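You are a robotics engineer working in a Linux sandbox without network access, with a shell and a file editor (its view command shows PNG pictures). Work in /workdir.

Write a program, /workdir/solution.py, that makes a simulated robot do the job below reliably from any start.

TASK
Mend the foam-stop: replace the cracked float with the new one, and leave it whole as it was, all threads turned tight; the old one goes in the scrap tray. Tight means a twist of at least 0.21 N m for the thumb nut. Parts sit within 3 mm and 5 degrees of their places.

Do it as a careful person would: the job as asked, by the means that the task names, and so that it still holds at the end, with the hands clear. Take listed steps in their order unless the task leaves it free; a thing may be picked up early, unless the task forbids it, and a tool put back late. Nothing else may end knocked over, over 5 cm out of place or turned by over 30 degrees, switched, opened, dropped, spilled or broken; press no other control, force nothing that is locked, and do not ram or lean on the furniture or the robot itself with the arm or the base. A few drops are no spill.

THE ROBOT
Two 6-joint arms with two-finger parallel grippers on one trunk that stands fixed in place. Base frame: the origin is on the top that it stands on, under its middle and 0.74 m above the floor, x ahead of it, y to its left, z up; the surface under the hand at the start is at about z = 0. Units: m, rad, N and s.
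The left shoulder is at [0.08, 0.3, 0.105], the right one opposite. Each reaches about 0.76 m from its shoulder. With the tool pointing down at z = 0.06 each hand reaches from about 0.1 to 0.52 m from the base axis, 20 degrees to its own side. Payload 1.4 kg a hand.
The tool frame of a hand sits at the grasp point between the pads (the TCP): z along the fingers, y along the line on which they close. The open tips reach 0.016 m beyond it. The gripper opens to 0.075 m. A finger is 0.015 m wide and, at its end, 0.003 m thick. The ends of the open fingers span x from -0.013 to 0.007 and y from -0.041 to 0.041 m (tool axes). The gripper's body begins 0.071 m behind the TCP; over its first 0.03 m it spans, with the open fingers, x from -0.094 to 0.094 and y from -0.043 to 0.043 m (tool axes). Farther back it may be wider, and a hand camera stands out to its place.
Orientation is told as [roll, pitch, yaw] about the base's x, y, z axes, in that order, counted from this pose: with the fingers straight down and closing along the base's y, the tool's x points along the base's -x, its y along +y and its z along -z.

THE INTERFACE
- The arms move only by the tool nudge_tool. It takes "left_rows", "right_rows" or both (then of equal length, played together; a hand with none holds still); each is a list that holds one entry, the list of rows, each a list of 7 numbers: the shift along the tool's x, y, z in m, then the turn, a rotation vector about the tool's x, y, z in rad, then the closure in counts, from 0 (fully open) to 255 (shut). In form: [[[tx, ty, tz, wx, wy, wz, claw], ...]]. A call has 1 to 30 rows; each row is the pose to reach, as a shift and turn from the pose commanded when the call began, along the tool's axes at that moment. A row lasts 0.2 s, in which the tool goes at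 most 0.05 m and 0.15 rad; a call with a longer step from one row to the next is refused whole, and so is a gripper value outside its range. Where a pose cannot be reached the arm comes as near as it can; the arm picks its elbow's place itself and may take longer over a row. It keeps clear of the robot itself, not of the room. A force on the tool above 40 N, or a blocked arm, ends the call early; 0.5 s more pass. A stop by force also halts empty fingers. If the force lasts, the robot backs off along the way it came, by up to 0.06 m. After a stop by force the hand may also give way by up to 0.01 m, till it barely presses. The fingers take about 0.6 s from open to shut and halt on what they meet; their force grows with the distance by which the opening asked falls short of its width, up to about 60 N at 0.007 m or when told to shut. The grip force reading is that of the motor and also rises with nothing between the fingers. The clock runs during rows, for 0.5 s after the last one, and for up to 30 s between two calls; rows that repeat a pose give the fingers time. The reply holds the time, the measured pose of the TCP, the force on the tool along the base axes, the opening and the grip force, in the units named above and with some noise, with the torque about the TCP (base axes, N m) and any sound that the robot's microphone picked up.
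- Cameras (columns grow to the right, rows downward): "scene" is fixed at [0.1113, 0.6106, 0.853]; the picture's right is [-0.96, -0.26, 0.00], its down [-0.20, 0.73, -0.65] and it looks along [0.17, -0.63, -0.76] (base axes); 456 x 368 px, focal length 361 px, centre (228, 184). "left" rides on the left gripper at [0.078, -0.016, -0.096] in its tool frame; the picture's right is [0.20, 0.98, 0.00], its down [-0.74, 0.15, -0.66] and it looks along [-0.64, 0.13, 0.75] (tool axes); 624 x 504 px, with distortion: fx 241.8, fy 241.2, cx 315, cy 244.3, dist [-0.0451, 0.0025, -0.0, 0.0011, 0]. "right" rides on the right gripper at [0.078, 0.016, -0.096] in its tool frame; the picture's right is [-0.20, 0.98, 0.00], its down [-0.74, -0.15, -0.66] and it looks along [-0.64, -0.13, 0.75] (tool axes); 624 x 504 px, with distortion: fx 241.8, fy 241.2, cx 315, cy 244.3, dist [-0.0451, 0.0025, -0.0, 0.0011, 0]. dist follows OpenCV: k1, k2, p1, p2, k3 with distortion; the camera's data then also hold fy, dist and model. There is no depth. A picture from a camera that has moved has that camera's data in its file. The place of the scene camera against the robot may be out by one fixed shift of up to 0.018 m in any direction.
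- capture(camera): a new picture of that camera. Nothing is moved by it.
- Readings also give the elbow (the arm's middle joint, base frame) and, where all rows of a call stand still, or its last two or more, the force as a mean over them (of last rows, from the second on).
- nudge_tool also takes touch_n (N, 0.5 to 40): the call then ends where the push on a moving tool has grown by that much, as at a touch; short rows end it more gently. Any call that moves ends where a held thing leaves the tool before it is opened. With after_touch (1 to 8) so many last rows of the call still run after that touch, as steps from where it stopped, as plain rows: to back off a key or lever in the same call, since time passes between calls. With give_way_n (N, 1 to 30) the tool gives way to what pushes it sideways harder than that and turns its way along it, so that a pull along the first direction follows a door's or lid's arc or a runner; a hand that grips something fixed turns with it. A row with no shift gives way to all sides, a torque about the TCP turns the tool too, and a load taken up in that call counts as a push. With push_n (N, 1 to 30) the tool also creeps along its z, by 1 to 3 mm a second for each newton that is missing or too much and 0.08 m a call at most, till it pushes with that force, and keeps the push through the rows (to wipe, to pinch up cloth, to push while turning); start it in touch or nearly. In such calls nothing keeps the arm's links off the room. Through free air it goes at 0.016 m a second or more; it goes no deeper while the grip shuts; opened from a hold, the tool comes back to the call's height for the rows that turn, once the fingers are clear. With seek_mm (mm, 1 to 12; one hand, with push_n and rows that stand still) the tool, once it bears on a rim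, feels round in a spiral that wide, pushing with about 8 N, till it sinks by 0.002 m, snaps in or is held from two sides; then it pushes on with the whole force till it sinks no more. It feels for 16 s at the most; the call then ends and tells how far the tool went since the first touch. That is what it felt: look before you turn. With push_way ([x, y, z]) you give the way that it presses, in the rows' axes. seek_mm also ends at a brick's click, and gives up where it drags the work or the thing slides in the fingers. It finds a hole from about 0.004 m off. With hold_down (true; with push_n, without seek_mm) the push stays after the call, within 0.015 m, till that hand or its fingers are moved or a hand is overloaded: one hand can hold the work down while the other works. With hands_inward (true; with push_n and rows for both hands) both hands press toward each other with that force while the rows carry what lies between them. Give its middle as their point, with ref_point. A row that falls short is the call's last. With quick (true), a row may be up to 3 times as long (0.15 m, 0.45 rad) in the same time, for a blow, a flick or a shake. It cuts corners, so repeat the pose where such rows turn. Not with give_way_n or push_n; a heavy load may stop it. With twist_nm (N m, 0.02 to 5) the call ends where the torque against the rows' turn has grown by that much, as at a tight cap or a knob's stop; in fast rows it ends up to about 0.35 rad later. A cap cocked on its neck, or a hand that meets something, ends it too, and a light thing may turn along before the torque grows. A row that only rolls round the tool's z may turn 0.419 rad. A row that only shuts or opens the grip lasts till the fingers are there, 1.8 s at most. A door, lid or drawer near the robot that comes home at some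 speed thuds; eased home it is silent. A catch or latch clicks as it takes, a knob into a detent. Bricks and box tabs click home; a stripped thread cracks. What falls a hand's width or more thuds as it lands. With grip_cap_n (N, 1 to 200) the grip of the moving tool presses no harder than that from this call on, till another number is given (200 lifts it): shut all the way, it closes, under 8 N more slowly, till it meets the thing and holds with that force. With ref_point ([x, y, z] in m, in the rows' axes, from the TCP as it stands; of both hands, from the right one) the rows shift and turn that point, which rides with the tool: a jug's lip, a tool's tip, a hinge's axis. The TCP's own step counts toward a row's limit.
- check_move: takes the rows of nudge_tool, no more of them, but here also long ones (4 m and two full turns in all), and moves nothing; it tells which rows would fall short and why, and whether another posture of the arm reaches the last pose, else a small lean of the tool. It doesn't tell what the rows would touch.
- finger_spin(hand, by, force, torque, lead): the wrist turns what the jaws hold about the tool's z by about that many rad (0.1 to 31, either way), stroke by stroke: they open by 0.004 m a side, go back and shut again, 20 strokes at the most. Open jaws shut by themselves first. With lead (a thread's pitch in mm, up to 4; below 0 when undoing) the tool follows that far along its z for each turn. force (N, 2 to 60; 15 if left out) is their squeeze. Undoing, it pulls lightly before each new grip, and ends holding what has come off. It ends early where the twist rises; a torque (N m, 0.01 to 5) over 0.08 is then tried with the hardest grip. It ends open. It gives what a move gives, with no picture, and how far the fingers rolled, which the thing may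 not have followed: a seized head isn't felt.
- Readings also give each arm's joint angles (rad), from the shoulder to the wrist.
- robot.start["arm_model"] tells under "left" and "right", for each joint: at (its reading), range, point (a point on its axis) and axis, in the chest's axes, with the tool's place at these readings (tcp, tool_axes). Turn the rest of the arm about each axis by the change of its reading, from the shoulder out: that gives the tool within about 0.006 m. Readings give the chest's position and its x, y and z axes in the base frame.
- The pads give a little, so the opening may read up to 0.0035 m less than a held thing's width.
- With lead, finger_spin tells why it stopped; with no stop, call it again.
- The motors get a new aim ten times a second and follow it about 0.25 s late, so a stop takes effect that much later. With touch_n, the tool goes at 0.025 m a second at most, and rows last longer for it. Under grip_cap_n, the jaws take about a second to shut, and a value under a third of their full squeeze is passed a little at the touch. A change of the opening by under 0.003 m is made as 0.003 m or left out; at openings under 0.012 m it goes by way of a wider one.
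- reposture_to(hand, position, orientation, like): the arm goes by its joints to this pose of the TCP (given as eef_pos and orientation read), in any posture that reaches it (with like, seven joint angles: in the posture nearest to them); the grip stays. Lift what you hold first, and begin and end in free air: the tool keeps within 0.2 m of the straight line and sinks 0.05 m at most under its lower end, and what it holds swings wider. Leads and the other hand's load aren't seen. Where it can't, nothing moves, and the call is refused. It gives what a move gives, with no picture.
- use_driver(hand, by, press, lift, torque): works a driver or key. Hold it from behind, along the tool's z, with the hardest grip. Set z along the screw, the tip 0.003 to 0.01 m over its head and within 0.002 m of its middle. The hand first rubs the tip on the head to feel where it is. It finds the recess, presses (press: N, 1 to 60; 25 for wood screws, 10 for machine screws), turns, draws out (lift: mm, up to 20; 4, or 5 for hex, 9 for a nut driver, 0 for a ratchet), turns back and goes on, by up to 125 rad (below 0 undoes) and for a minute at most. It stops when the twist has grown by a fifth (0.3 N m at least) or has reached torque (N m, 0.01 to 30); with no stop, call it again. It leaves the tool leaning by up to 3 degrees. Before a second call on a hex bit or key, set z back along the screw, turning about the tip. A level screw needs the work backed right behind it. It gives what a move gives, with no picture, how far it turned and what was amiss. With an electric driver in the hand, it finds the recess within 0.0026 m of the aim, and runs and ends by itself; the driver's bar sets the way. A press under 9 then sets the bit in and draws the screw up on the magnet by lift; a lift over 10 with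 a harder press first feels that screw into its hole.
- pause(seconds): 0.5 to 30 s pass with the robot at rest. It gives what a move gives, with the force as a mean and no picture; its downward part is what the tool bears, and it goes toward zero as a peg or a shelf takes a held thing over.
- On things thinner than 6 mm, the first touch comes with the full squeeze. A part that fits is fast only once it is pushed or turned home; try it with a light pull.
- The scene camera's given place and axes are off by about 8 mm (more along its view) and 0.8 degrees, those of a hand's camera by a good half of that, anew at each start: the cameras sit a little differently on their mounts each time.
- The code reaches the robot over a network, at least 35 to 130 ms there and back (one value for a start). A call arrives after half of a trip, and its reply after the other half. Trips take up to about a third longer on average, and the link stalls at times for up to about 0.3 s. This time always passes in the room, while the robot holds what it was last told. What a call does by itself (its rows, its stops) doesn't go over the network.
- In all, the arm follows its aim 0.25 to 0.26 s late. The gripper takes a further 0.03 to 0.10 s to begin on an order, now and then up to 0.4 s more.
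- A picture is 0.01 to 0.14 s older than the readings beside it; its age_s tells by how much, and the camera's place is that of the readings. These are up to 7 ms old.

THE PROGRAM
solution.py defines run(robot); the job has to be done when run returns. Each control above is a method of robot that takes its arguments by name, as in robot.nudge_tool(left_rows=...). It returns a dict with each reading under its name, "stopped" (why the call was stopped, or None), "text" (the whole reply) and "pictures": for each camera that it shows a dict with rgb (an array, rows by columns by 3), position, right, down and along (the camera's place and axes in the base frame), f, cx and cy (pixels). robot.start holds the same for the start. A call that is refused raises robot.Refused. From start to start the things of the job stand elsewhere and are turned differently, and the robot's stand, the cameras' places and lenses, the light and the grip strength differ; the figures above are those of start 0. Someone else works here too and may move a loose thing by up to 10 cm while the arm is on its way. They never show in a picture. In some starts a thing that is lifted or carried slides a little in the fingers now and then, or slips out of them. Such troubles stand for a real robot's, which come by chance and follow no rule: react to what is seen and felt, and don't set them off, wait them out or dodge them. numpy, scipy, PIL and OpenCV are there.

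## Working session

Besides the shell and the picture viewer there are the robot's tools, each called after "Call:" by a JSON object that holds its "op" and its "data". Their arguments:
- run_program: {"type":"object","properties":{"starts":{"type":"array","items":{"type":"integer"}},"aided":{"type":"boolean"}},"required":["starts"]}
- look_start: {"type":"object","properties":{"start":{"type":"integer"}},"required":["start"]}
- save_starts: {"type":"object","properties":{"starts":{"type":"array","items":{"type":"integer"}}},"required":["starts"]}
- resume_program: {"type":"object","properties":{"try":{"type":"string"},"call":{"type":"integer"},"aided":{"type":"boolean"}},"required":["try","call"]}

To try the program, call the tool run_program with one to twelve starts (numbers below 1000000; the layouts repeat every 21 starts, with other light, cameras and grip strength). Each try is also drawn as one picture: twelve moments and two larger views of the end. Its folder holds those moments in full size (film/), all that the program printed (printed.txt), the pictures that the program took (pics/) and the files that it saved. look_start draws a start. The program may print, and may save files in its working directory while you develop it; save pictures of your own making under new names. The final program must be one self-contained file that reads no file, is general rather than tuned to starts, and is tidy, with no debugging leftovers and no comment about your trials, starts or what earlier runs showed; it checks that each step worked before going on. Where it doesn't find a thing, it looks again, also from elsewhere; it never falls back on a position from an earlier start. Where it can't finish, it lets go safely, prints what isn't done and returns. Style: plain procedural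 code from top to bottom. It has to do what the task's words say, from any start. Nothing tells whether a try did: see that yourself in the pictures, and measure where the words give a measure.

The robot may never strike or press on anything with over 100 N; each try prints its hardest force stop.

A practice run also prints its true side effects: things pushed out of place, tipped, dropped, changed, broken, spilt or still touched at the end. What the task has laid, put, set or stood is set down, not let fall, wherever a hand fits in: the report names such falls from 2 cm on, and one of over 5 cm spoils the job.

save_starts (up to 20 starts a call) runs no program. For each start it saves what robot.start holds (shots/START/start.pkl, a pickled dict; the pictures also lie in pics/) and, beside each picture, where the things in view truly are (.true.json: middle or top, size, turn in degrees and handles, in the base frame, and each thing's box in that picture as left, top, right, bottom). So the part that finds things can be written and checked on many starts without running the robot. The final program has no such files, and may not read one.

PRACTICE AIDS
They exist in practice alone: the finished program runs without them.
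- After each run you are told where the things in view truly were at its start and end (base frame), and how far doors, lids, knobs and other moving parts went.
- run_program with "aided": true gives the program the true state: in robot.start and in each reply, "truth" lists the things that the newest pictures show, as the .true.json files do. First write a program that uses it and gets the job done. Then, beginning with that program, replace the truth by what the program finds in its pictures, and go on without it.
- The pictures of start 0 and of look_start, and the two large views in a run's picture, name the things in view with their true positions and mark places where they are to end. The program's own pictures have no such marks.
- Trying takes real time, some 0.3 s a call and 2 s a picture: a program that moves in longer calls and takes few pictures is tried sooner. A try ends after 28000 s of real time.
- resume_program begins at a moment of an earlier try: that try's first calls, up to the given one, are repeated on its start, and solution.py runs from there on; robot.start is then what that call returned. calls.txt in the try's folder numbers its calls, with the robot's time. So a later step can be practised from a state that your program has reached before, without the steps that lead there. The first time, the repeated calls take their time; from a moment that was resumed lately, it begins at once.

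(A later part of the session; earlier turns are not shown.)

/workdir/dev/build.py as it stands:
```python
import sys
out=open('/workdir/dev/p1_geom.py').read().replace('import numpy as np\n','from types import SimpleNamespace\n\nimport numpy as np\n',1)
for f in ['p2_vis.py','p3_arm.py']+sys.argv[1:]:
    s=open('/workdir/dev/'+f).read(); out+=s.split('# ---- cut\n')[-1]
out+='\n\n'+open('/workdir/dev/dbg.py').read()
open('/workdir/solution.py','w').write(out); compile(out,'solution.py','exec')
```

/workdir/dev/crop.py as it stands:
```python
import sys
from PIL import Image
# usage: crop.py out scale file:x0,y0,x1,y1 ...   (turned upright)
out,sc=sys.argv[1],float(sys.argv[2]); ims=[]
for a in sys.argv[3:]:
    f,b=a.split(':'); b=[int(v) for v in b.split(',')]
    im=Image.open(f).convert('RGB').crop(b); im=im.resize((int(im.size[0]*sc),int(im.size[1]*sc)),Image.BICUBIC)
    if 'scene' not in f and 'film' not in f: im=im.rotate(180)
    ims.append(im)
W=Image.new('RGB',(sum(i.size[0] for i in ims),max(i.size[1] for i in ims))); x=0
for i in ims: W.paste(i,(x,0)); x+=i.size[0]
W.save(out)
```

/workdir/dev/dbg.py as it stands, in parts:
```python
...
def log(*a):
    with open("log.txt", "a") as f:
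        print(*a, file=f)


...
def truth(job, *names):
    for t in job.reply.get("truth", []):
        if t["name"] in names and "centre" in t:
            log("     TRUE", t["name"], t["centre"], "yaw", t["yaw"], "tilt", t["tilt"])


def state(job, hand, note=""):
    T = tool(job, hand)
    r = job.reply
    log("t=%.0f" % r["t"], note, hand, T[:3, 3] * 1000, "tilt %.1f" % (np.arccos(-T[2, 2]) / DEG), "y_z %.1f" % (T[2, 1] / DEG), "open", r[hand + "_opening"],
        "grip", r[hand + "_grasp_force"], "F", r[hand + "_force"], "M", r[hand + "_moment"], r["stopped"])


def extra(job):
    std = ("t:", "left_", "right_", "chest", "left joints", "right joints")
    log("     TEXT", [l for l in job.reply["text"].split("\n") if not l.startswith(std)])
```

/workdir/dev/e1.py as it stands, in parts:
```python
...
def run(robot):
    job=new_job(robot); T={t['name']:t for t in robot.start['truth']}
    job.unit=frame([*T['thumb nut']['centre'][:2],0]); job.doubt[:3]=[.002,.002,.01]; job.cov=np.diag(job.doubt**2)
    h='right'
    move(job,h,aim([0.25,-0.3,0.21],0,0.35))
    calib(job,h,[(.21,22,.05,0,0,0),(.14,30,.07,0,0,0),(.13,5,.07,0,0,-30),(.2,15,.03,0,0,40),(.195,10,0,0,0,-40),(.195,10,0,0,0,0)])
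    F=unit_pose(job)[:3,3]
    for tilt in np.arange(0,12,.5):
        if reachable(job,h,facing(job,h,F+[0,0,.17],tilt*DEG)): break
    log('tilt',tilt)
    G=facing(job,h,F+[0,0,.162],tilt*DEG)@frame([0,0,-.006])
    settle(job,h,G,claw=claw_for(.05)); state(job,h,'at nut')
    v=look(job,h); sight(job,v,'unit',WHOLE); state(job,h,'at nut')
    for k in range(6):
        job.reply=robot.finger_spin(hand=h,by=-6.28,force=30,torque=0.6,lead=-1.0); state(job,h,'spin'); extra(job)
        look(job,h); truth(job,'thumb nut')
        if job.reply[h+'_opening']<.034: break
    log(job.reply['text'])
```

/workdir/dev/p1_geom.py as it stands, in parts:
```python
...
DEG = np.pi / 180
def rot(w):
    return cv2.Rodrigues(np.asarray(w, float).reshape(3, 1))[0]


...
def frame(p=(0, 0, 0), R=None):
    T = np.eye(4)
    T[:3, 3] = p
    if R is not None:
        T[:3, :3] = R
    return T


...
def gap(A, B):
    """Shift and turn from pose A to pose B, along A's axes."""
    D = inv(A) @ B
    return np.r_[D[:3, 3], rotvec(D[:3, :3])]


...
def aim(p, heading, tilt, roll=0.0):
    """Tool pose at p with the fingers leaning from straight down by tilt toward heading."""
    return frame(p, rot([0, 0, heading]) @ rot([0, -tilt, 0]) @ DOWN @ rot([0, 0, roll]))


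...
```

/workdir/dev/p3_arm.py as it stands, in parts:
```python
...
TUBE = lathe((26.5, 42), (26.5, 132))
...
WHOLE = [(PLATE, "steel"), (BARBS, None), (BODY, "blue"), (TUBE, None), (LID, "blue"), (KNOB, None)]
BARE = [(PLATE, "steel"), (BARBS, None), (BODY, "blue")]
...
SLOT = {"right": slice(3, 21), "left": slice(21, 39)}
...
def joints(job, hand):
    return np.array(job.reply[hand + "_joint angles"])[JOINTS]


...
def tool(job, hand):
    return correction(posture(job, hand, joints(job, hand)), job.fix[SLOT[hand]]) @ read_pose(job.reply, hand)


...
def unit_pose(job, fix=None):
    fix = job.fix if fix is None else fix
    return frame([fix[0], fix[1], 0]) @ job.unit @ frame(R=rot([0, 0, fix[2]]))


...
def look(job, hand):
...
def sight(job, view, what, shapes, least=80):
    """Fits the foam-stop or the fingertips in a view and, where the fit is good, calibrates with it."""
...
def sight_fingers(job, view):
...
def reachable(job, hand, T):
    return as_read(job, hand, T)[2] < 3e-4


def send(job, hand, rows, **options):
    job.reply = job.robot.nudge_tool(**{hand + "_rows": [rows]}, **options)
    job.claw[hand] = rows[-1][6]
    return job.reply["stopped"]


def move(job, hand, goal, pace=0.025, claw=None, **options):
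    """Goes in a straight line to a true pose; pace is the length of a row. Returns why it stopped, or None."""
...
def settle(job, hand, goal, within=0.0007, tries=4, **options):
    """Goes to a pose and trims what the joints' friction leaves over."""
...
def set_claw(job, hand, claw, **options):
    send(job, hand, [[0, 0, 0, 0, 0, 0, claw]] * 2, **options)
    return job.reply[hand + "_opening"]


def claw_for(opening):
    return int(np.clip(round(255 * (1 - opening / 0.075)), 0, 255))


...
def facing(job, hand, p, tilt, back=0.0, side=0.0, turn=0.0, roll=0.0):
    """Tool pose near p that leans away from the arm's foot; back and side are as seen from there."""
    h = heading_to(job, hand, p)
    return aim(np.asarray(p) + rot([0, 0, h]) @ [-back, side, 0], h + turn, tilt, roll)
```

```bash
cd /workdir/dev; python3 - <<'E'
s=open('e1.py').read()
s=s[:s.index("    for tilt in np.arange")]+'''
    def over(z,deep=.006):
        for tilt in np.arange(0,12,.5):
            G=facing(job,h,F+[0,0,z],tilt*DEG)@frame([0,0,-deep])
            if reachable(job,h,frame([0,0,.001])@G): return G
    for k in range(10):
        settle(job,h,over(.162+.002*k,.005),claw=claw_for(.05)); state(job,h,'at nut')
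        job.reply=robot.finger_spin(hand=h,by=-12.56,force=30,torque=0.6,lead=-1.0); state(job,h,'spin'); extra(job)
        look(job,h); truth(job,'thumb nut','chamber cover')
        if job.reply[h+'_opening']<.034: break
    job.claw[h]=255
    log(job.reply['text'])
    T=tool(job,h)
    move(job,h,facing(job,h,T[:3,3]+[0,0,.015],9*DEG),pace=.003,touch_n=10); state(job,h,'lift'); look(job,h); truth(job,'thumb nut','chamber cover')
    move(job,h,facing(job,h,T[:3,3]+[0,0,.03],15*DEG)); state(job,h,'lift'); look(job,h); truth(job,'thumb nut','chamber cover')
    pickle.dump({k:v for k,v in vars(job).items() if k not in ('robot','reply')},open('job.pkl','wb'))
'''
open('e1.py','w').write(s)
E
python3 build.py e1.py
```

```text
(no output)
```

Call:
{"op": "run_program", "data": {"starts": [0], "aided": true}}

```text
start 0: the program ran to its end; ended at 640 s after 65 calls; force stops 0; side effects: none; picture: runs/005_start0/film.png
truly, at the start (base frame, m): new float middle [0.405, -0.279, 0.02], turned 111.0 degrees; clear chamber middle [0.295, -0.152, 0.087], turned -90.0 degrees; chamber cover middle [0.295, -0.152, 0.136], turned -90.0 degrees; thumb nut middle [0.295, -0.152, 0.158], turned -90.0 degrees; cracked float middle [0.295, -0.152, 0.07], turned -90.0 degrees; scrap tray top [0.457, 0.327, 0.004], turned -115.0 degrees; scrap tray middle [0.457, 0.327, 0.015], turned -115.0 degrees; cup of pale blue paint middle [0.155, 0.128, 0.045], turned -78.0 degrees; leaflet middle [0.575, -0.016, 0.133], turned -103.0 degrees
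truly, at the end (base frame, m): new float middle [0.405, -0.279, 0.02], turned 111.0 degrees; clear chamber middle [0.295, -0.152, 0.087], turned -90.0 degrees; chamber cover middle [0.295, -0.152, 0.137], turned -90.0 degrees; thumb nut middle [0.295, -0.152, 0.164], turned -105.0 degrees; cracked float middle [0.295, -0.152, 0.07], turned -90.0 degrees; scrap tray top [0.457, 0.327, 0.004], turned -115.0 degrees; scrap tray middle [0.457, 0.327, 0.015], turned -115.0 degrees; cup of pale blue paint middle [0.155, 0.128, 0.045], turned -78.0 degrees; leaflet middle [0.575, -0.016, 0.133], turned -103.0 degrees
```

```bash
cd /workdir; R=$(ls -d runs/* | tail -1); cat $R/log.txt | grep -v '^left_\|^chest\|  fit'; python3 dev/crop.py /tmp/m.png 3 $(ls $R/pics/*right.png | tail -3 | sed 's/$/:220,30,420,300/')
```

```text
right unit [-0.25 -0.26  0.87] dq [-0.02 -0.14  0.05  0.16 -0.06  0.42] cam [ 3.08 -1.19 -0.56] [-0.08  0.21 -0.05] flex [-0.03 -0.03 -0.02] foot [ 0.14  0.14 -0.12]
t=20 at nut right [ 294.9  -152.61  167.47] tilt 0.2 y_z 0.2 open 0.0501 grip 0.1 F [-0.1, 0.7, -0.1] M [0.0, 0.0, 0.01] None
t=86 spin right [ 294.92 -152.07  173.28] tilt 0.8 y_z 0.7 open 0.0479 grip 0.0 F [0.5, -0.2, 0.4] M [-0.01, 0.01, 0.01] None
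     TEXT ['fingers rolled: -12.566', 'strokes: 6']
     TRUE chamber cover [0.295, -0.152, 0.137] yaw -90.0 tilt 0
     TRUE thumb nut [0.295, -0.152, 0.16] yaw -94.0 tilt 0
t=87 at nut right [ 294.42 -152.6   168.49] tilt 0.4 y_z -0.1 open 0.051 grip 0.1 F [-1.8, -0.2, -0.1] M [0.03, 0.02, 0.0] None
t=152 spin right [ 294.33 -151.78  174.57] tilt 0.6 y_z 0.2 open 0.0473 grip 0.1 F [-0.3, 0.2, -1.2] M [0.0, 0.02, 0.0] None
     TEXT ['fingers rolled: -12.566', 'strokes: 6']
     TRUE chamber cover [0.295, -0.152, 0.137] yaw -90.0 tilt 0
     TRUE thumb nut [0.295, -0.152, 0.162] yaw -101.0 tilt 0
t=154 at nut right [ 295.02 -152.79  170.78] tilt 0.2 y_z -0.1 open 0.0504 grip 0.0 F [1.2, 1.1, 1.2] M [0.0, -0.01, 0.0] None
t=218 spin right [ 294.93 -151.88  175.96] tilt 1.0 y_z -0.1 open 0.0473 grip 0.0 F [0.0, -0.9, -0.4] M [-0.03, -0.01, 0.02] None
     TEXT ['fingers rolled: -12.566', 'strokes: 6']
     TRUE chamber cover [0.295, -0.152, 0.137] yaw -90.0 tilt 0
     TRUE thumb nut [0.295, -0.152, 0.164] yaw -105.0 tilt 0
t=222 at nut right [ 294.63 -151.99  172.88] tilt 0.2 y_z -0.2 open 0.0504 grip 0.0 F [0.6, -0.1, 0.3] M [0.0, -0.01, 0.01] None
t=286 spin right [ 296.17 -151.62  177.91] tilt 0.6 y_z 0.6 open 0.0473 grip 0.2 F [-0.2, 0.4, 0.2] M [0.0, 0.0, -0.02] None
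     TEXT ['fingers rolled: -8.796', 'strokes: 7']
     TRUE chamber cover [0.295, -0.152, 0.137] yaw -90.0 tilt 0
     TRUE thumb nut [0.295, -0.152, 0.164] yaw 39.0 tilt 0
t=293 at nut right [ 294.82 -152.79  175.27] tilt 0.6 y_z 0.1 open 0.0504 grip 0.1 F [0.0, 0.2, 0.0] M [-0.03, -0.01, -0.02] None
t=357 spin right [ 295.16 -151.5   182.03] tilt 0.4 y_z -0.4 open 0.0476 grip 0.0 F [-0.1, 0.4, -0.3] M [-0.02, 0.02, 0.0] None
     TEXT ['fingers rolled: -8.814', 'strokes: 7']
     TRUE chamber cover [0.295, -0.152, 0.137] yaw -90.0 tilt 0
     TRUE thumb nut [0.295, -0.152, 0.164] yaw -174.0 tilt 0
t=363 at nut right [ 295.32 -152.49  176.95] tilt 1.1 y_z 0.1 open 0.0504 grip 0.1 F [-0.1, 0.0, -0.2] M [0.02, -0.01, 0.01] None
t=426 spin right [ 295.57 -152.53  183.16] tilt 0.8 y_z -0.8 open 0.0473 grip 0.0 F [-0.3, 0.0, 0.4] M [-0.05, -0.03, -0.04] None
     TEXT ['fingers rolled: -7.121', 'strokes: 7']
     TRUE chamber cover [0.295, -0.152, 0.137] yaw -90.0 tilt 0
     TRUE thumb nut [0.295, -0.152, 0.164] yaw -139.0 tilt 0
t=433 at nut right [ 295.31 -153.    178.44] tilt 1.6 y_z -0.0 open 0.0504 grip 0.0 F [-0.1, 0.9, 0.0] M [-0.02, 0.0, 0.02] None
t=498 spin right [ 295.24 -153.74  182.05] tilt 3.9 y_z -3.8 open 0.0706 grip 0.0 F [-0.1, -0.3, -0.5] M [0.0, 0.0, -0.02] the twist at the wrist rose to the torque asked for
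     TEXT ['fingers rolled: -6.056', 'strokes: 6', 'stopped: the twist at the wrist rose to the torque asked for']
     TRUE chamber cover [0.295, -0.152, 0.137] yaw -90.0 tilt 0
     TRUE thumb nut [0.295, -0.152, 0.164] yaw 141.0 tilt 0
t=503 at nut right [ 295.12 -152.48  181.04] tilt 2.0 y_z 0.4 open 0.0498 grip 0.1 F [-0.4, 0.8, -0.8] M [-0.03, 0.02, -0.02] None
t=524 spin right [ 289.31 -143.18  179.93] tilt 2.6 y_z -2.2 open 0.0473 grip 0.1 F [-0.7, 0.6, -0.7] M [0.02, -0.03, -0.03] the twist at the wrist rose to the torque asked for
     TEXT ['fingers rolled: -1.134', 'strokes: 3', 'stopped: the twist at the wrist rose to the torque asked for']
     TRUE chamber cover [0.295, -0.152, 0.137] yaw -90.0 tilt 0
     TRUE thumb nut [0.295, -0.152, 0.164] yaw 141.0 tilt 0
t=530 at nut right [ 294.83 -152.79  182.54] tilt 2.1 y_z -0.0 open 0.0504 grip 0.1 F [-0.6, 0.5, -0.6] M [-0.01, -0.03, -0.04] None
t=550 spin right [ 290.32 -145.32  181.57] tilt 3.5 y_z -3.5 open 0.047 grip 0.1 F [-0.2, 0.4, -0.2] M [-0.03, -0.01, -0.04] the twist at the wrist rose to the torque asked for
     TEXT ['fingers rolled: -1.169', 'strokes: 3', 'stopped: the twist at the wrist rose to the torque asked for']
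     TRUE chamber cover [0.295, -0.152, 0.137] yaw -90.0 tilt 0
     TRUE thumb nut [0.295, -0.152, 0.164] yaw 140.0 tilt 0
t=556 at nut right [ 294.82 -152.3   185.21] tilt 2.9 y_z 0.1 open 0.0501 grip 0.0 F [-0.1, 0.0, 0.0] M [0.0, 0.0, 0.03] None
t=633 spin right [ 296.   -153.55  190.96] tilt 2.8 y_z -2.3 open 0.047 grip 0.0 F [-0.3, 0.0, 0.3] M [0.01, 0.04, -0.02] None
     TEXT ['fingers rolled: -9.355', 'strokes: 6']
     TRUE chamber cover [0.295, -0.152, 0.137] yaw -90.0 tilt 0
     TRUE thumb nut [0.295, -0.152, 0.164] yaw -105.0 tilt 0
t: 633.0
right_eef_pos: [0.2975, -0.1522, 0.1925]
right_orientation: [-0.047, 0.031, 2.647]
right_force: [-0.3, 0.0, 0.3]
right_mean force: [0.15, 0.25, 0.31]
right_moment: [0.01, 0.04, -0.02]
right_opening: 0.047
right_grasp_force: 0.0
right_joint angles: [0.71, -0.063, 0.0, 1.623, 1.527, 1.583, -1.937]
right_elbow: [0.0619, -0.298, 0.3692]
fingers rolled: -9.355
strokes: 6
t=639 lift right [ 295.19 -152.41  205.56] tilt 8.9 y_z 0.0 open 0.0 grip 40.1 F [0.1, 0.6, 0.8] M [0.03, 0.02, 0.05] None
     TRUE chamber cover [0.295, -0.152, 0.137] yaw -90.0 tilt 0
     TRUE thumb nut [0.295, -0.152, 0.164] yaw -105.0 tilt 0
t=640 lift right [ 296.24 -154.02  221.09] tilt 14.7 y_z 0.1 open 0.0 grip 39.8 F [-0.7, -0.2, 0.1] M [0.04, -0.01, -0.02] None
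     TRUE chamber cover [0.295, -0.152, 0.137] yaw -90.0 tilt 0
     TRUE thumb nut [0.295, -0.152, 0.164] yaw -105.0 tilt 0
```

View /tmp/m.png

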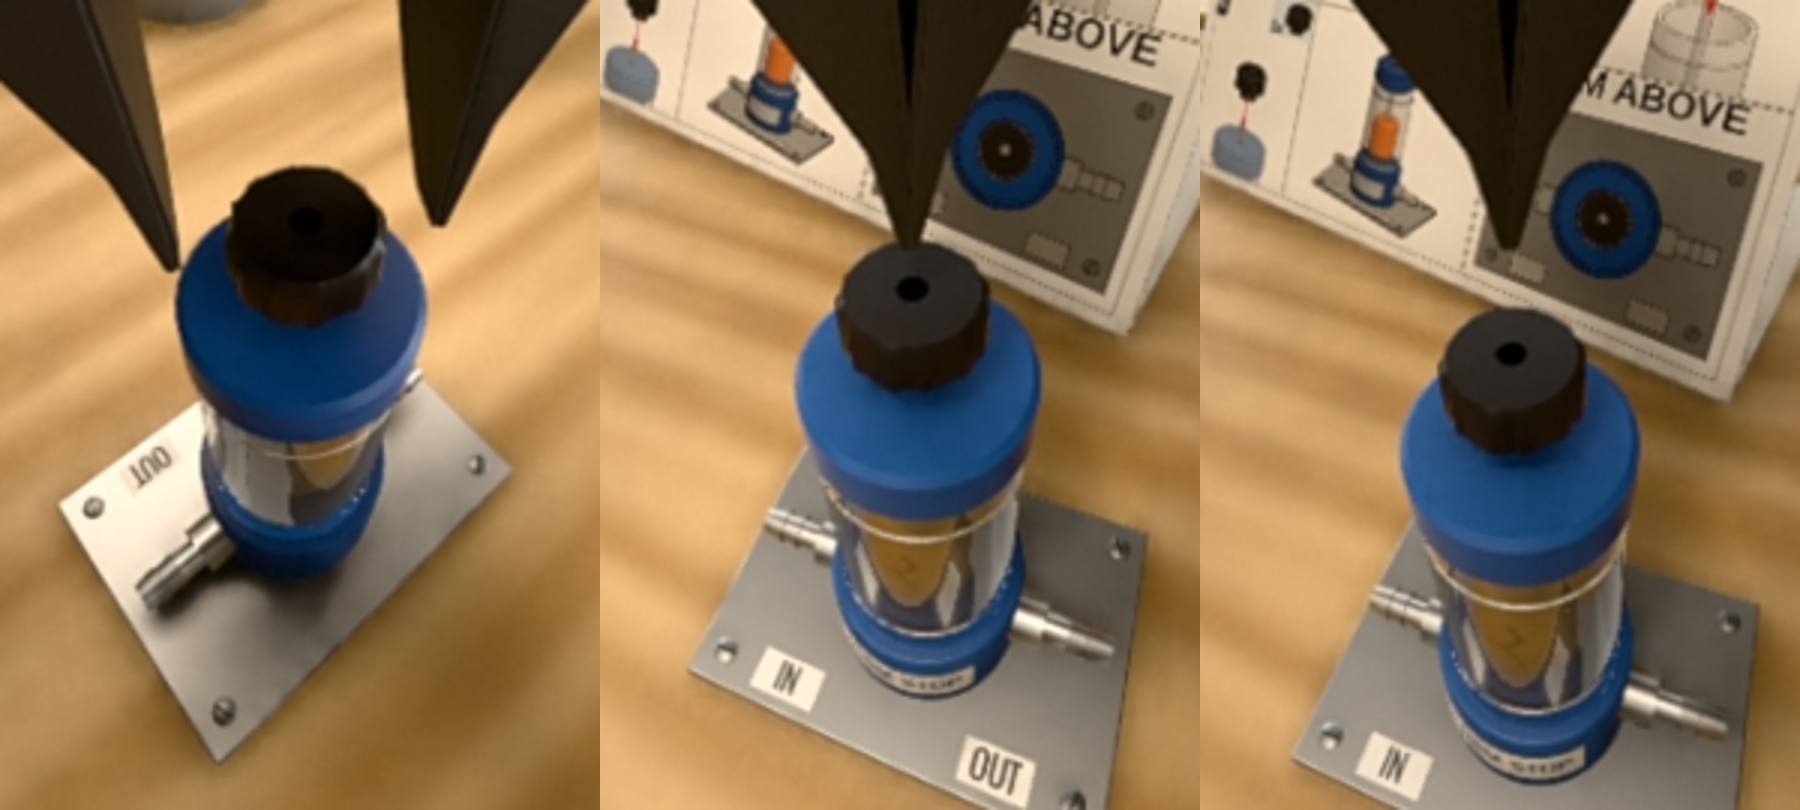

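```bash
cd /workdir/dev
cat >> dbg.py <<'E'


def keep(job, name):
    pickle.dump({k: v for k, v in vars(job).items() if k not in ("robot", "reply")}, open(name + ".pkl", "wb"))
    log("KEPT", name, "t", job.reply["t"])


def restore(robot, path):
    job = SimpleNamespace(**pickle.load(open(path, "rb")))
    job.robot = robot
    job.reply = robot.pause(seconds=0.5)
    return job
E
python3 - <<'E'
s=open('e1.py').read()
s=s[:s.index("    def over(")]+'''
    def over(z,deep=.005):
        for tilt in np.arange(0,12,.5):
            G=facing(job,h,F+[0,0,z],tilt*DEG)@frame([0,0,-deep])
            if reachable(job,h,frame([0,0,.001])@G): return G
    def roll(by,rise=0,rate=.41,**o):
        n=int(np.ceil(abs(by)/rate)); rows=[[0,0,-rise*k/n,0,0,by*k/n,job.claw[h]] for k in range(1,n+1)]
        return send(job,h,rows,**o)
    G=over(.162); tot=0
    settle(job,h,G,claw=claw_for(.044))
    for k in range(12):
        roll(1.9-gap(G,tool(job,h))[5]); 
        a=gap(G,tool(job,h))[5]; settle(job,h,G@frame(R=rot([0,0,a])),within=.001,tries=2); state(job,h,'at nut')
        set_claw(job,h,255,grip_cap_n=25); state(job,h,'shut'); a=joints(job,h)[5]
        if k==0:
            for i in range(8): roll(-.03); state(job,h,'loosen %.3f'%(joints(job,h)[5]-a))
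        roll(-1.9-gap(G,tool(job,h))[5],.0006); tot+=joints(job,h)[5]-a; state(job,h,'turned %.2f'%(tot/6.283)); truth(job,'thumb nut')
        if abs(tot)>6.4*6.283: break
        set_claw(job,h,claw_for(.044))
    keep(job,'free')
    look(job,h); truth(job,'thumb nut','chamber cover')
    for i in range(6):
        send(job,h,[[0,0,-.003,0,0,0,255]]*2); state(job,h,'lift');  look(job,h); truth(job,'thumb nut')
    T=tool(job,h)
    move(job,h,facing(job,h,T[:3,3]+[0,0,.015],15*DEG)); state(job,h,'lift'); look(job,h); truth(job,'thumb nut','chamber cover')
    keep(job,'off')
'''
open('e1.py','w').write(s)
E
python3 build.py e1.py
```

```text
(no output)
```

Call:
{"op": "run_program", "data": {"starts": [0], "aided": true}}

```text
start 0: the program ran to its end; ended at 146 s after 101 calls; force stops 0; side effects: fob nut is still touched; picture: runs/006_start0/film.png
truly, at the start (base frame, m): new float middle [0.405, -0.279, 0.02], turned 111.0 degrees; clear chamber middle [0.295, -0.152, 0.087], turned -90.0 degrees; chamber cover middle [0.295, -0.152, 0.136], turned -90.0 degrees; thumb nut middle [0.295, -0.152, 0.158], turned -90.0 degrees; cracked float middle [0.295, -0.152, 0.07], turned -90.0 degrees; scrap tray top [0.457, 0.327, 0.004], turned -115.0 degrees; scrap tray middle [0.457, 0.327, 0.015], turned -115.0 degrees; cup of pale blue paint middle [0.155, 0.128, 0.045], turned -78.0 degrees; leaflet middle [0.575, -0.016, 0.133], turned -103.0 degrees
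truly, at the end (base frame, m): new float middle [0.405, -0.279, 0.02], turned 111.0 degrees; clear chamber middle [0.295, -0.152, 0.087], turned -90.0 degrees; chamber cover middle [0.295, -0.152, 0.137], turned -90.0 degrees; thumb nut middle [0.294, -0.153, 0.191], turned -114.0 degrees; cracked float middle [0.295, -0.152, 0.07], turned -90.0 degrees; scrap tray top [0.457, 0.327, 0.004], turned -115.0 degrees; scrap tray middle [0.457, 0.327, 0.015], turned -115.0 degrees; cup of pale blue paint middle [0.155, 0.128, 0.045], turned -78.0 degrees; leaflet middle [0.575, -0.016, 0.133], turned -103.0 degrees
```

```bash
cd /workdir; R=$(ls -d runs/* | tail -1); cat $R/log.txt | grep -v '^left_\|^chest\|  fit\|at nut' | cut -c1-170 | awk 'NR<16 || NR>40'; tail -4 $R/calls.txt; python3 dev/crop.py /tmp/m.png 3 $(ls $R/pics/*right.png | tail -3 | sed 's/$/:220,30,420,300/')
```

```text
right unit [-0.36 -0.13 -0.93] dq [ 0.03 -0.25  0.14  0.05 -0.02  0.58] cam [ 2.96 -1.22 -0.76] [-0.01  0.2  -0.1 ] flex [-0.04 -0.01 -0.04] foot [ 0.2   0.07 -0.04]
t=25 shut right [ 294.3  -152.49  167.35] tilt 0.5 y_z 0.4 open 0.0305 grip 23.1 F [-0.6, -0.3, 0.8] M [0.02, -0.27, 0.01] None
t=26 loosen -0.012 right [ 294.49 -152.88  167.35] tilt 0.6 y_z 0.6 open 0.0305 grip 23.5 F [1.0, 1.1, 0.7] M [-0.01, 0.25, -0.07] None
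t=26 loosen -0.043 right [ 294.29 -152.67  167.37] tilt 0.6 y_z 0.6 open 0.0305 grip 23.2 F [-1.2, -0.6, -0.7] M [0.12, -0.17, -0.11] None
t=27 loosen -0.078 right [ 294.29 -152.85  167.38] tilt 0.6 y_z 0.6 open 0.0305 grip 23.1 F [-1.1, -1.5, 0.7] M [0.06, -0.01, -0.05] None
t=28 loosen -0.104 right [ 294.39 -152.84  167.38] tilt 0.6 y_z 0.6 open 0.0305 grip 22.9 F [-1.9, 0.2, 0.4] M [0.06, -0.32, -0.11] None
t=29 loosen -0.136 right [ 294.28 -152.92  167.4 ] tilt 0.6 y_z 0.6 open 0.0305 grip 22.8 F [-0.9, 0.5, -0.5] M [0.2, -0.24, -0.09] None
t=30 loosen -0.172 right [ 294.38 -152.71  167.51] tilt 0.4 y_z 0.4 open 0.0305 grip 23.0 F [0.4, -0.2, 0.5] M [0.02, 0.07, 0.01] None
t=30 loosen -0.190 right [ 294.28 -152.6   167.51] tilt 0.6 y_z 0.6 open 0.0305 grip 23.3 F [1.0, 1.1, 0.0] M [0.04, 0.26, -0.08] None
t=31 loosen -0.223 right [ 294.37 -152.58  167.52] tilt 0.7 y_z 0.7 open 0.0305 grip 23.7 F [0.2, -0.4, 0.4] M [0.0, 0.29, -0.05] None
t=34 turned -0.56 right [ 294.43 -151.31  169.89] tilt 0.9 y_z -0.9 open 0.0305 grip 22.6 F [1.8, 0.7, 4.0] M [-0.03, 0.28, -0.02] None
     TRUE thumb nut [0.295, -0.152, 0.159] yaw 127.0 tilt 0
t=40 shut right [ 294.51 -152.59  167.66] tilt 0.1 y_z 0.0 open 0.0311 grip 22.3 F [-0.4, 0.3, -0.7] M [-0.01, -0.05, 0.01] None
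t=42 turned -1.11 right [ 294.53 -151.59  169.53] tilt 0.6 y_z -0.3 open 0.0311 grip 22.5 F [1.7, 0.5, 2.5] M [-0.05, 0.19, -0.02] None
     TRUE thumb nut [0.295, -0.152, 0.159] yaw -15.0 tilt 0
t=125 turned -6.09 right [ 295.22 -152.59  168.62] tilt 0.5 y_z -0.3 open 0.0311 grip 22.9 F [0.2, 0.0, 1.4] M [-0.04, 0.01, -0.03] None
     TRUE thumb nut [0.295, -0.152, 0.164] yaw 136.0 tilt 1
t=132 shut right [ 294.6  -152.58  166.96] tilt 0.4 y_z 0.0 open 0.0311 grip 22.6 F [-0.4, 1.7, 0.3] M [-0.04, 0.01, 0.0] None
t=134 turned -6.64 right [ 295.22 -152.79  168.71] tilt 0.6 y_z -0.6 open 0.0311 grip 22.3 F [1.0, 2.1, 0.7] M [-0.01, 0.0, -0.01] None
     TRUE thumb nut [0.295, -0.152, 0.164] yaw -7.0 tilt 1
KEPT free t 134.2
     TRUE chamber cover [0.295, -0.152, 0.137] yaw -90.0 tilt 0
     TRUE thumb nut [0.295, -0.152, 0.164] yaw -7.0 tilt 1
t=135 lift right [ 294.93 -152.69  169.42] tilt 0.5 y_z -0.5 open 0.0311 grip 23.1 F [-0.4, -0.4, -0.7] M [-0.01, -0.02, 0.0] None
     TRUE thumb nut [0.295, -0.152, 0.165] yaw -7.0 tilt 1
t=136 lift right [ 294.74 -152.98  172.62] tilt 0.6 y_z -0.6 open 0.0311 grip 22.7 F [-0.5, -0.2, 0.2] M [0.01, -0.02, 0.02] None
     TRUE thumb nut [0.294, -0.152, 0.168] yaw -7.0 tilt 1
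t=138 lift right [ 294.45 -153.27  175.92] tilt 0.6 y_z -0.6 open 0.0311 grip 23.1 F [-1.0, -0.3, 0.9] M [0.0, -0.01, -0.01] None
     TRUE thumb nut [0.294, -0.153, 0.172] yaw -7.0 tilt 1
t=139 lift right [ 293.07 -154.16  178.94] tilt 0.3 y_z -0.2 open 0.0311 grip 22.4 F [0.1, -0.2, -1.6] M [0.04, -0.02, 0.03] None
     TRUE thumb nut [0.293, -0.154, 0.174] yaw -7.0 tilt 1
t=140 lift right [ 293.88 -153.86  180.35] tilt 0.3 y_z -0.2 open 0.0311 grip 22.4 F [0.3, -0.6, 0.8] M [0.05, 0.02, -0.01] None
     TRUE thumb nut [0.294, -0.154, 0.176] yaw -7.0 tilt 0
t=141 lift right [ 293.88 -153.86  180.35] tilt 0.3 y_z -0.2 open 0.0311 grip 22.7 F [0.1, 0.5, -0.2] M [-0.04, 0.01, 0.01] None
     TRUE thumb nut [0.294, -0.154, 0.176] yaw -7.0 tilt 0
t=146 lift right [ 293.23 -153.83  194.92] tilt 14.9 y_z 0.2 open 0.0311 grip 22.9 F [0.9, -0.4, -0.1] M [-0.03, -0.02, 0.04] None
     TRUE chamber cover [0.295, -0.152, 0.137] yaw -90.0 tilt 0
     TRUE thumb nut [0.294, -0.153, 0.191] yaw -114.0 tilt 15
KEPT off t 145.8
98 140.6 s nudge_tool
99 140.7 s capture
100 145.8 s nudge_tool
101 145.8 s capture
```

View /tmp/m.png

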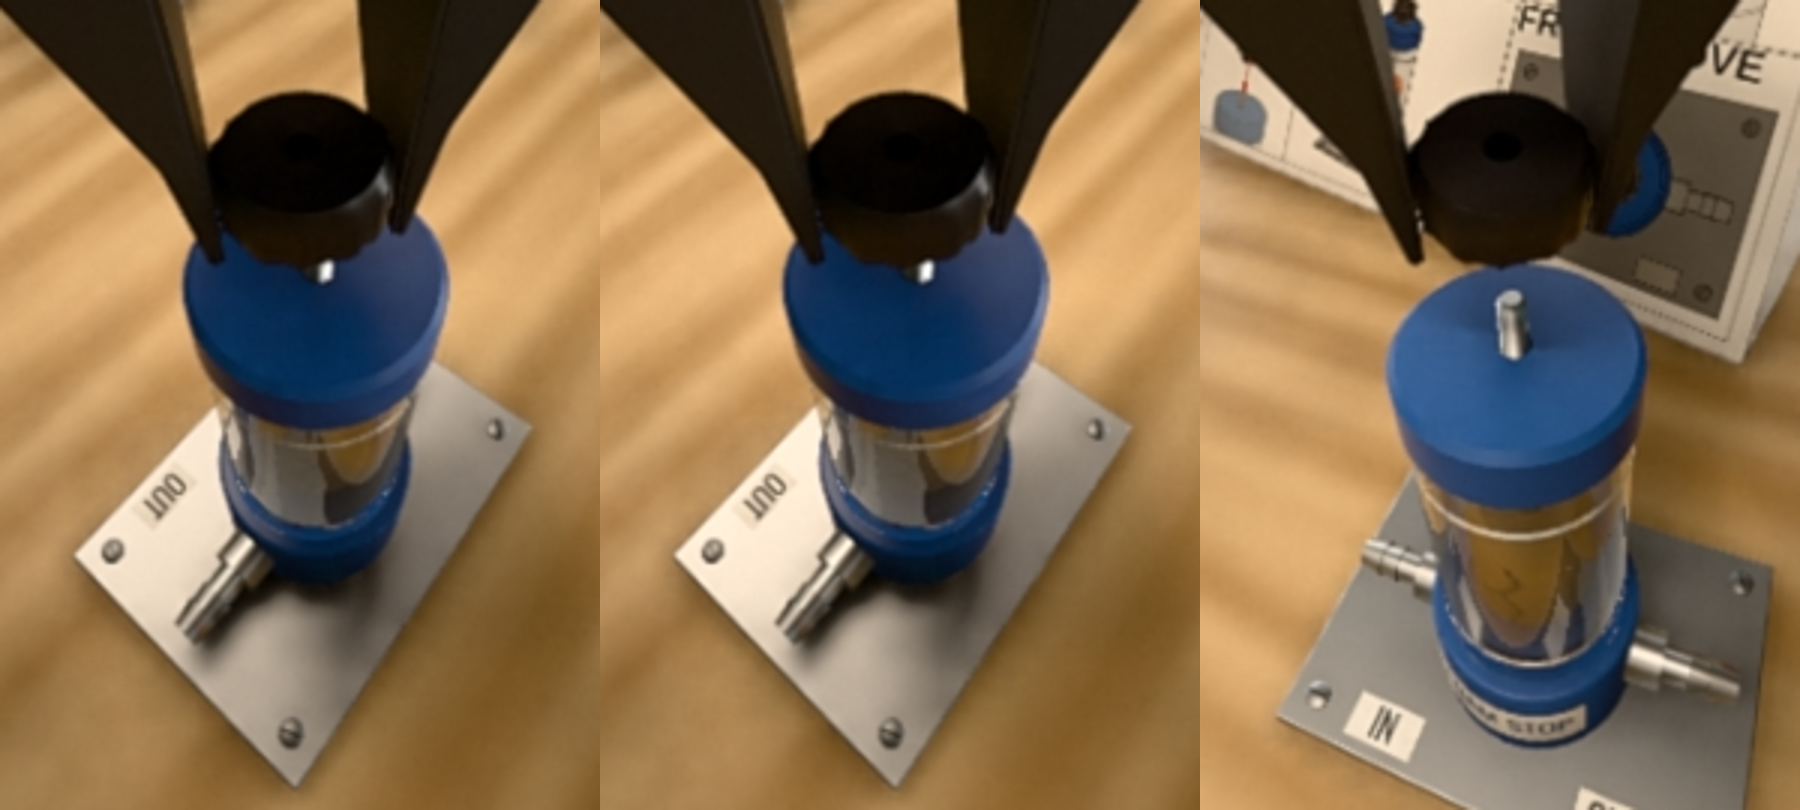

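```bash
cd /workdir/dev
cp ../runs/006_start0/off.pkl /workdir/dev/off.pkl
cat > e2.py <<'E'

def calib(job,hand,views,shapes):
    for z,tilt,back,side,turn,roll in views:
        F=unit_pose(job)[:3,3]
        move(job,hand,facing(job,hand,F+[0,0,z],tilt*DEG,back,side,turn*DEG,roll*DEG))
        v=look(job,hand); sight_fingers(job,v); sight(job,v,'unit',shapes)
    y=job.fix[SLOT[hand]]; log(hand,'unit',job.fix[:3]*1000,'dq',y[:6]/DEG,'cam',y[6:9]*1000,y[9:12]/DEG,'flex',y[12:15]/DEG,'foot',y[15:]*1000)
VIEWS=[]
def snap(job,h,name):
    v=look(job,h); VIEWS.append((name,{k:v[k] for k in ('pic','camera','tool','opening')},job.reply.get('truth'))); return v
def run(robot):
    job=restore(robot,'/workdir/dev/off.pkl'); h='right'; F=unit_pose(job)[:3,3]; P=np.array
    r=robot.check_move(right_rows=[[[0,0,-.2,0,0,0,0],[.1,0,.1,0,0,0,0]]]); log({k:v for k,v in r.items() if k!='truth'})
    def put(h,xy,z,tilt,name,claw):
        move(job,h,facing(job,h,[*xy,tool(job,h)[2,3]],tilt*DEG)); snap(job,h,name+' carried')
        settle(job,h,facing(job,h,[*xy,z+.015],tilt*DEG),tries=2); state(job,h,'above'); snap(job,h,name+' above')
        move(job,h,facing(job,h,[*xy,z-.012],tilt*DEG),pace=.002,touch_n=4); state(job,h,name+' down, expected %.3f'%z); truth(job,name)
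        set_claw(job,h,claw); state(job,h,'open'); snap(job,h,name+' set')
        move(job,h,frame([0,0,.05])@tool(job,h),claw=0); snap(job,h,name+' left'); truth(job,name)
    put(h,(.22,-.27),.0145,0,'thumb nut',claw_for(.05))
    move(job,h,facing(job,h,[.22,-.27,.19],15*DEG)); move(job,h,facing(job,h,F+[0,0,.19],15*DEG)); sight(job,snap(job,h,'rod'),'unit',WHOLE[:-1])
    settle(job,h,facing(job,h,F+[0,0,.147],15*DEG,back=.002)); snap(job,h,'cover open'); log(set_claw(job,h,255,grip_cap_n=25)); state(job,h,'cover'); snap(job,h,'cover held')
    move(job,h,frame([0,0,.048])@tool(job,h),pace=.005,touch_n=8); state(job,h,'cover up'); snap(job,h,'cover up'); truth(job,'chamber cover','clear chamber')
    L='left'
    move(job,L,aim([.3,.28,.2],0,.4)); move(job,L,facing(job,L,[.28,.08,.2],20*DEG))
    calib(job,L,[(.19,15,.15,0,0,0),(.15,30,.11,0,0,25),(.15,30,.11,0,0,-25),(.1,40,.1,0,0,0)],BARE+[(TUBE,None)])
    move(job,L,facing(job,L,F+[0,0,.14],65*DEG,.08)); snap(job,L,'cover below')
    move(job,L,facing(job,L,F+[0,0,.15],30*DEG,.14))
    put(h,(.29,-.30),.022,15,'chamber cover',0)
    move(job,h,facing(job,h,[.29,-.3,.19],25*DEG)); move(job,h,facing(job,h,F+[0,0,.19],25*DEG)); snap(job,h,'chamber over')
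    settle(job,h,facing(job,h,F+[0,0,.122],25*DEG)); snap(job,h,'chamber open'); log(set_claw(job,h,255,grip_cap_n=25)); state(job,h,'chamber'); snap(job,h,'chamber held'); T=tool(job,h)
    for z in (.03,.08,.13):
        move(job,h,frame([0,0,z])@T,pace=.005,touch_n=8); state(job,h,'chamber up'); snap(job,h,'chamber up'); snap(job,L,'chamber up'); truth(job,'clear chamber')
    put(h,(.28,-.41),.08,25,'clear chamber',0)
    move(job,h,facing(job,h,[.25,-.35,.2],20*DEG)); snap(job,h,'parts')
    move(job,L,facing(job,L,F+[0,0,.12],45*DEG,.06)); sight(job,snap(job,L,'old float'),'unit',BARE)
    settle(job,L,facing(job,L,F+[0,0,.075],45*DEG),claw=claw_for(.06)); snap(job,L,'old open'); log(set_claw(job,L,255,grip_cap_n=20)); state(job,L,'old'); T=tool(job,L)
    for z in (.06,.125):
        move(job,L,frame([0,0,z])@T,pace=.005,touch_n=8); state(job,L,'old up'); snap(job,L,'old up'); truth(job,'cracked float')
    move(job,L,facing(job,L,[.28,.1,.2],45*DEG))
    put(L,(.457,.327),.029,45,'cracked float',claw_for(.05))
    keep(job,'apart'); pickle.dump(VIEWS,open('views.pkl','wb'))
E
python3 build.py e2.py
```

```text
(no output)
```

Call:
{"op": "resume_program", "data": {"try": "006_start0", "call": 101, "aided": true}}

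```text
start 0: the program ran to its end; ended at 255 s after 100 calls; force stops 0; side effects: none; picture: runs/007_start0/film.png
truly, at the start (base frame, m): new float middle [0.405, -0.279, 0.02], turned 111.0 degrees; clear chamber middle [0.295, -0.152, 0.087], turned -90.0 degrees; chamber cover middle [0.295, -0.152, 0.136], turned -90.0 degrees; thumb nut middle [0.295, -0.152, 0.158], turned -90.0 degrees; cracked float middle [0.295, -0.152, 0.07], turned -90.0 degrees; scrap tray top [0.457, 0.327, 0.004], turned -115.0 degrees; scrap tray middle [0.457, 0.327, 0.015], turned -115.0 degrees; cup of pale blue paint middle [0.155, 0.128, 0.045], turned -78.0 degrees; leaflet middle [0.575, -0.016, 0.133], turned -103.0 degrees
truly, at the end (base frame, m): new float middle [0.405, -0.279, 0.02], turned 111.0 degrees; clear chamber middle [0.284, -0.407, 0.045], turned -148.0 degrees; chamber cover middle [0.295, -0.299, 0.012], turned -122.0 degrees; thumb nut middle [0.221, -0.271, 0.01], turned -137.0 degrees; cracked float middle [0.46, 0.333, 0.024], turned -23.0 degrees; scrap tray top [0.457, 0.327, 0.004], turned -115.0 degrees; scrap tray middle [0.457, 0.327, 0.015], turned -115.0 degrees; cup of pale blue paint middle [0.155, 0.128, 0.045], turned -78.0 degrees; leaflet middle [0.575, -0.016, 0.133], turned -103.0 degrees
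```

```bash
cd /workdir; R=$(ls -d runs/* | tail -1); cat $R/log.txt | cut -c1-700; tail -1 $R/calls.txt; cat > dev/vm.py <<'E'
import pickle,sys,cv2,numpy as np
V=pickle.load(open(sys.argv[1],'rb')); idx=[int(a) for a in sys.argv[4:]] or range(len(V)); sc=float(sys.argv[3]); cols=int(sys.argv[2]); ims=[]
for i in idx:
    im=cv2.resize(V[i][1]['pic']['rgb'][0:340,150:480][::-1,::-1],None,fx=sc,fy=sc,interpolation=cv2.INTER_CUBIC if sc>1 else cv2.INTER_AREA); cv2.putText(im,'%d %s'%(i,V[i][0]),(3,14),0,.5,(0,255,0),1); ims.append(im)
ims+=[ims[0]*0]*(-len(ims)%cols)
cv2.imwrite('/tmp/m.png',np.vstack([np.hstack(ims[i:i+cols]) for i in range(0,len(ims),cols)])[...,::-1])
E
python3 dev/vm.py $R/views.pkl 8 0.75
```

```text
{'stopped': None, 'text': 'right hand would fall short: row 1, 2 (row 1: joint 4 at its end (1 is at the shoulder); short by 0.155 m and 0.0 rad; another posture of the arm reaches the last pose)', 'right hand would fall short': 'row 1, 2 (row 1: joint 4 at its end (1 is at the shoulder); short by 0.155 m and 0.0 rad; another posture of the arm reaches the last pose)', 'pictures': {}}
t=152 above right [ 219.11 -269.44   28.26] tilt 0.2 y_z 0.0 open 0.0311 grip 22.7 F [1.0, 0.3, -1.4] M [0.0, 0.04, 0.01] None
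t=154 thumb nut down, expected 0.015 right [ 220.09 -269.93   17.62] tilt 0.1 y_z 0.0 open 0.0311 grip 22.3 F [0.4, -0.4, 0.5] M [-0.03, 0.01, 0.01] None
     TRUE thumb nut [0.222, -0.269, 0.014] yaw -137.0 tilt 1
t=155 open right [ 220.49 -270.22   17.52] tilt 0.1 y_z 0.0 open 0.0501 grip 0.1 F [-0.5, -0.3, -0.1] M [0.01, 0.02, -0.05] None
     TRUE thumb nut [0.221, -0.271, 0.01] yaw -137.0 tilt 0
  fit 1 unit [(0.8, 262)]
0.0552
t=165 cover right [ 292.8  -153.23  147.11] tilt 15.0 y_z 0.1 open 0.0552 grip 21.4 F [0.1, -0.5, 0.3] M [0.01, 0.0, -0.03] None
t=168 cover up right [ 293.24 -153.57  193.73] tilt 14.9 y_z 0.1 open 0.0552 grip 21.2 F [-1.1, -0.2, -1.7] M [0.01, -0.03, -0.05] None
     TRUE clear chamber [0.295, -0.152, 0.087] yaw -90.0 tilt 0
     TRUE chamber cover [0.295, -0.152, 0.183] yaw -90.0 tilt 0
  fit 2 tool [(0.59, 34)]
  fit 3 unit [(0.86, 116)]
  fit 4 tool [(0.82, 42)]
  fit 5 unit [(0.89, 151)]
  fit 6 tool [(0.62, 34)]
  fit 7 unit [(0.82, 140)]
  fit 8 tool [(0.71, 36)]
  fit 9 unit [(0.77, 151)]
left unit [ 0.6  -1.05 -4.06] dq [ 0.29 -0.59  0.33 -2.41 -1.71 -1.76] cam [1.1  4.36 1.7 ] [-0.13  0.06  0.08] flex [-0.01  0.03  0.  ] foot [-0.69  0.48 -0.08]
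t=190 above right [ 289.65 -300.3    35.63] tilt 14.6 y_z -0.1 open 0.0552 grip 21.0 F [-0.9, 0.1, 0.0] M [-0.03, 0.03, -0.02] None
t=192 chamber cover down, expected 0.022 right [ 290.7  -300.     21.28] tilt 15.0 y_z -0.1 open 0.0552 grip 21.4 F [-0.1, 0.1, 0.3] M [-0.05, 0.0, -0.01] stopped in row 11 (right hand): the force on the tool changed by as much as was asked; the commanded pose now lies on the row's line, as far along as the tool got
     TRUE chamber cover [0.295, -0.299, 0.012] yaw -122.0 tilt 1
t=194 open right [ 290.7  -300.1    21.28] tilt 15.0 y_z -0.1 open 0.075 grip 0.0 F [-0.6, 0.7, -0.5] M [0.0, -0.04, -0.01] None
     TRUE chamber cover [0.295, -0.299, 0.012] yaw -122.0 tilt 0
0.0518
t=205 chamber right [ 294.33 -152.49  121.99] tilt 25.2 y_z -0.0 open 0.0518 grip 22.9 F [-0.7, 0.9, -0.1] M [0.03, 0.02, -0.01] None
t=207 chamber up right [ 292.67 -153.39  149.73] tilt 24.6 y_z -0.0 open 0.0518 grip 23.2 F [-1.1, -0.2, -1.3] M [-0.02, -0.01, 0.0] None
     TRUE clear chamber [0.293, -0.153, 0.115] yaw -90.0 tilt 1
t=210 chamber up right [ 294.43 -153.53  202.14] tilt 25.4 y_z 0.0 open 0.0518 grip 23.8 F [-1.0, -0.6, -1.7] M [-0.01, -0.02, 0.03] None
     TRUE clear chamber [0.294, -0.152, 0.167] yaw -90.0 tilt 0
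t=212 chamber up right [ 295.39 -152.77  252.42] tilt 25.0 y_z 0.0 open 0.0518 grip 23.5 F [0.4, -0.5, -1.4] M [-0.03, -0.05, -0.02] None
     TRUE clear chamber [0.294, -0.151, 0.217] yaw -90.0 tilt 0
t=219 above right [ 280.5  -409.36   93.18] tilt 24.6 y_z 0.1 open 0.0518 grip 23.6 F [0.1, -0.2, -0.1] M [0.0, 0.01, -0.02] None
t=221 clear chamber down, expected 0.080 right [ 279.54 -409.91   79.98] tilt 25.3 y_z 0.0 open 0.0518 grip 23.5 F [-0.7, 0.0, 1.0] M [-0.02, 0.01, -0.04] stopped in row 9 (right hand): the force on the tool changed by as much as was asked; the commanded pose now lies on the row's line, as far along as the tool got
     TRUE clear chamber [0.284, -0.408, 0.046] yaw -149.0 tilt 2
t=222 open right [ 280.72 -410.23   80.06] tilt 25.4 y_z -0.2 open 0.0748 grip 0.0 F [-1.0, 0.4, -0.3] M [-0.01, 0.0, 0.01] None
     TRUE clear chamber [0.284, -0.407, 0.045] yaw -148.0 tilt 0
  fit 10 unit [(0.72, 202)]
0.0325
t=234 old left [ 294.9  -151.43   73.23] tilt 44.8 y_z -0.4 open 0.0325 grip 16.7 F [0.1, -0.5, -0.9] M [0.05, 0.0, -0.01] None
t=237 old up left [ 294.55 -151.26  128.8 ] tilt 44.3 y_z -0.3 open 0.0325 grip 16.6 F [-0.1, -0.5, -0.8] M [0.0, -0.01, -0.04] None
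     TRUE cracked float [0.295, -0.151, 0.126] yaw -89.0 tilt 2
t=240 old up left [ 294.87 -149.36  204.39] tilt 45.5 y_z -0.3 open 0.0325 grip 17.0 F [0.1, 0.6, -1.0] M [0.0, -0.01, 0.0] None
     TRUE cracked float [0.295, -0.15, 0.202] yaw -89.0 tilt 1
t=249 above left [456.45 327.74  42.45] tilt 45.0 y_z 0.1 open 0.0325 grip 16.9 F [-0.1, -0.2, 0.0] M [0.01, -0.03, 0.0] None
t=252 cracked float down, expected 0.029 left [461.07 326.32  24.43] tilt 46.2 y_z -0.3 open 0.0325 grip 16.3 F [-0.1, -0.6, 1.3] M [-0.02, 0.03, 0.03] None
     TRUE cracked float [0.46, 0.333, 0.025] yaw -23.0 tilt 2
t=253 open left [458.43 326.32  20.86] tilt 45.7 y_z -0.3 open 0.0504 grip 0.1 F [0.6, -0.4, 0.3] M [0.02, 0.02, 0.04] None
     TRUE cracked float [0.46, 0.333, 0.024] yaw -23.0 tilt 0
KEPT apart t 254.7
201 254.8 s capture
```

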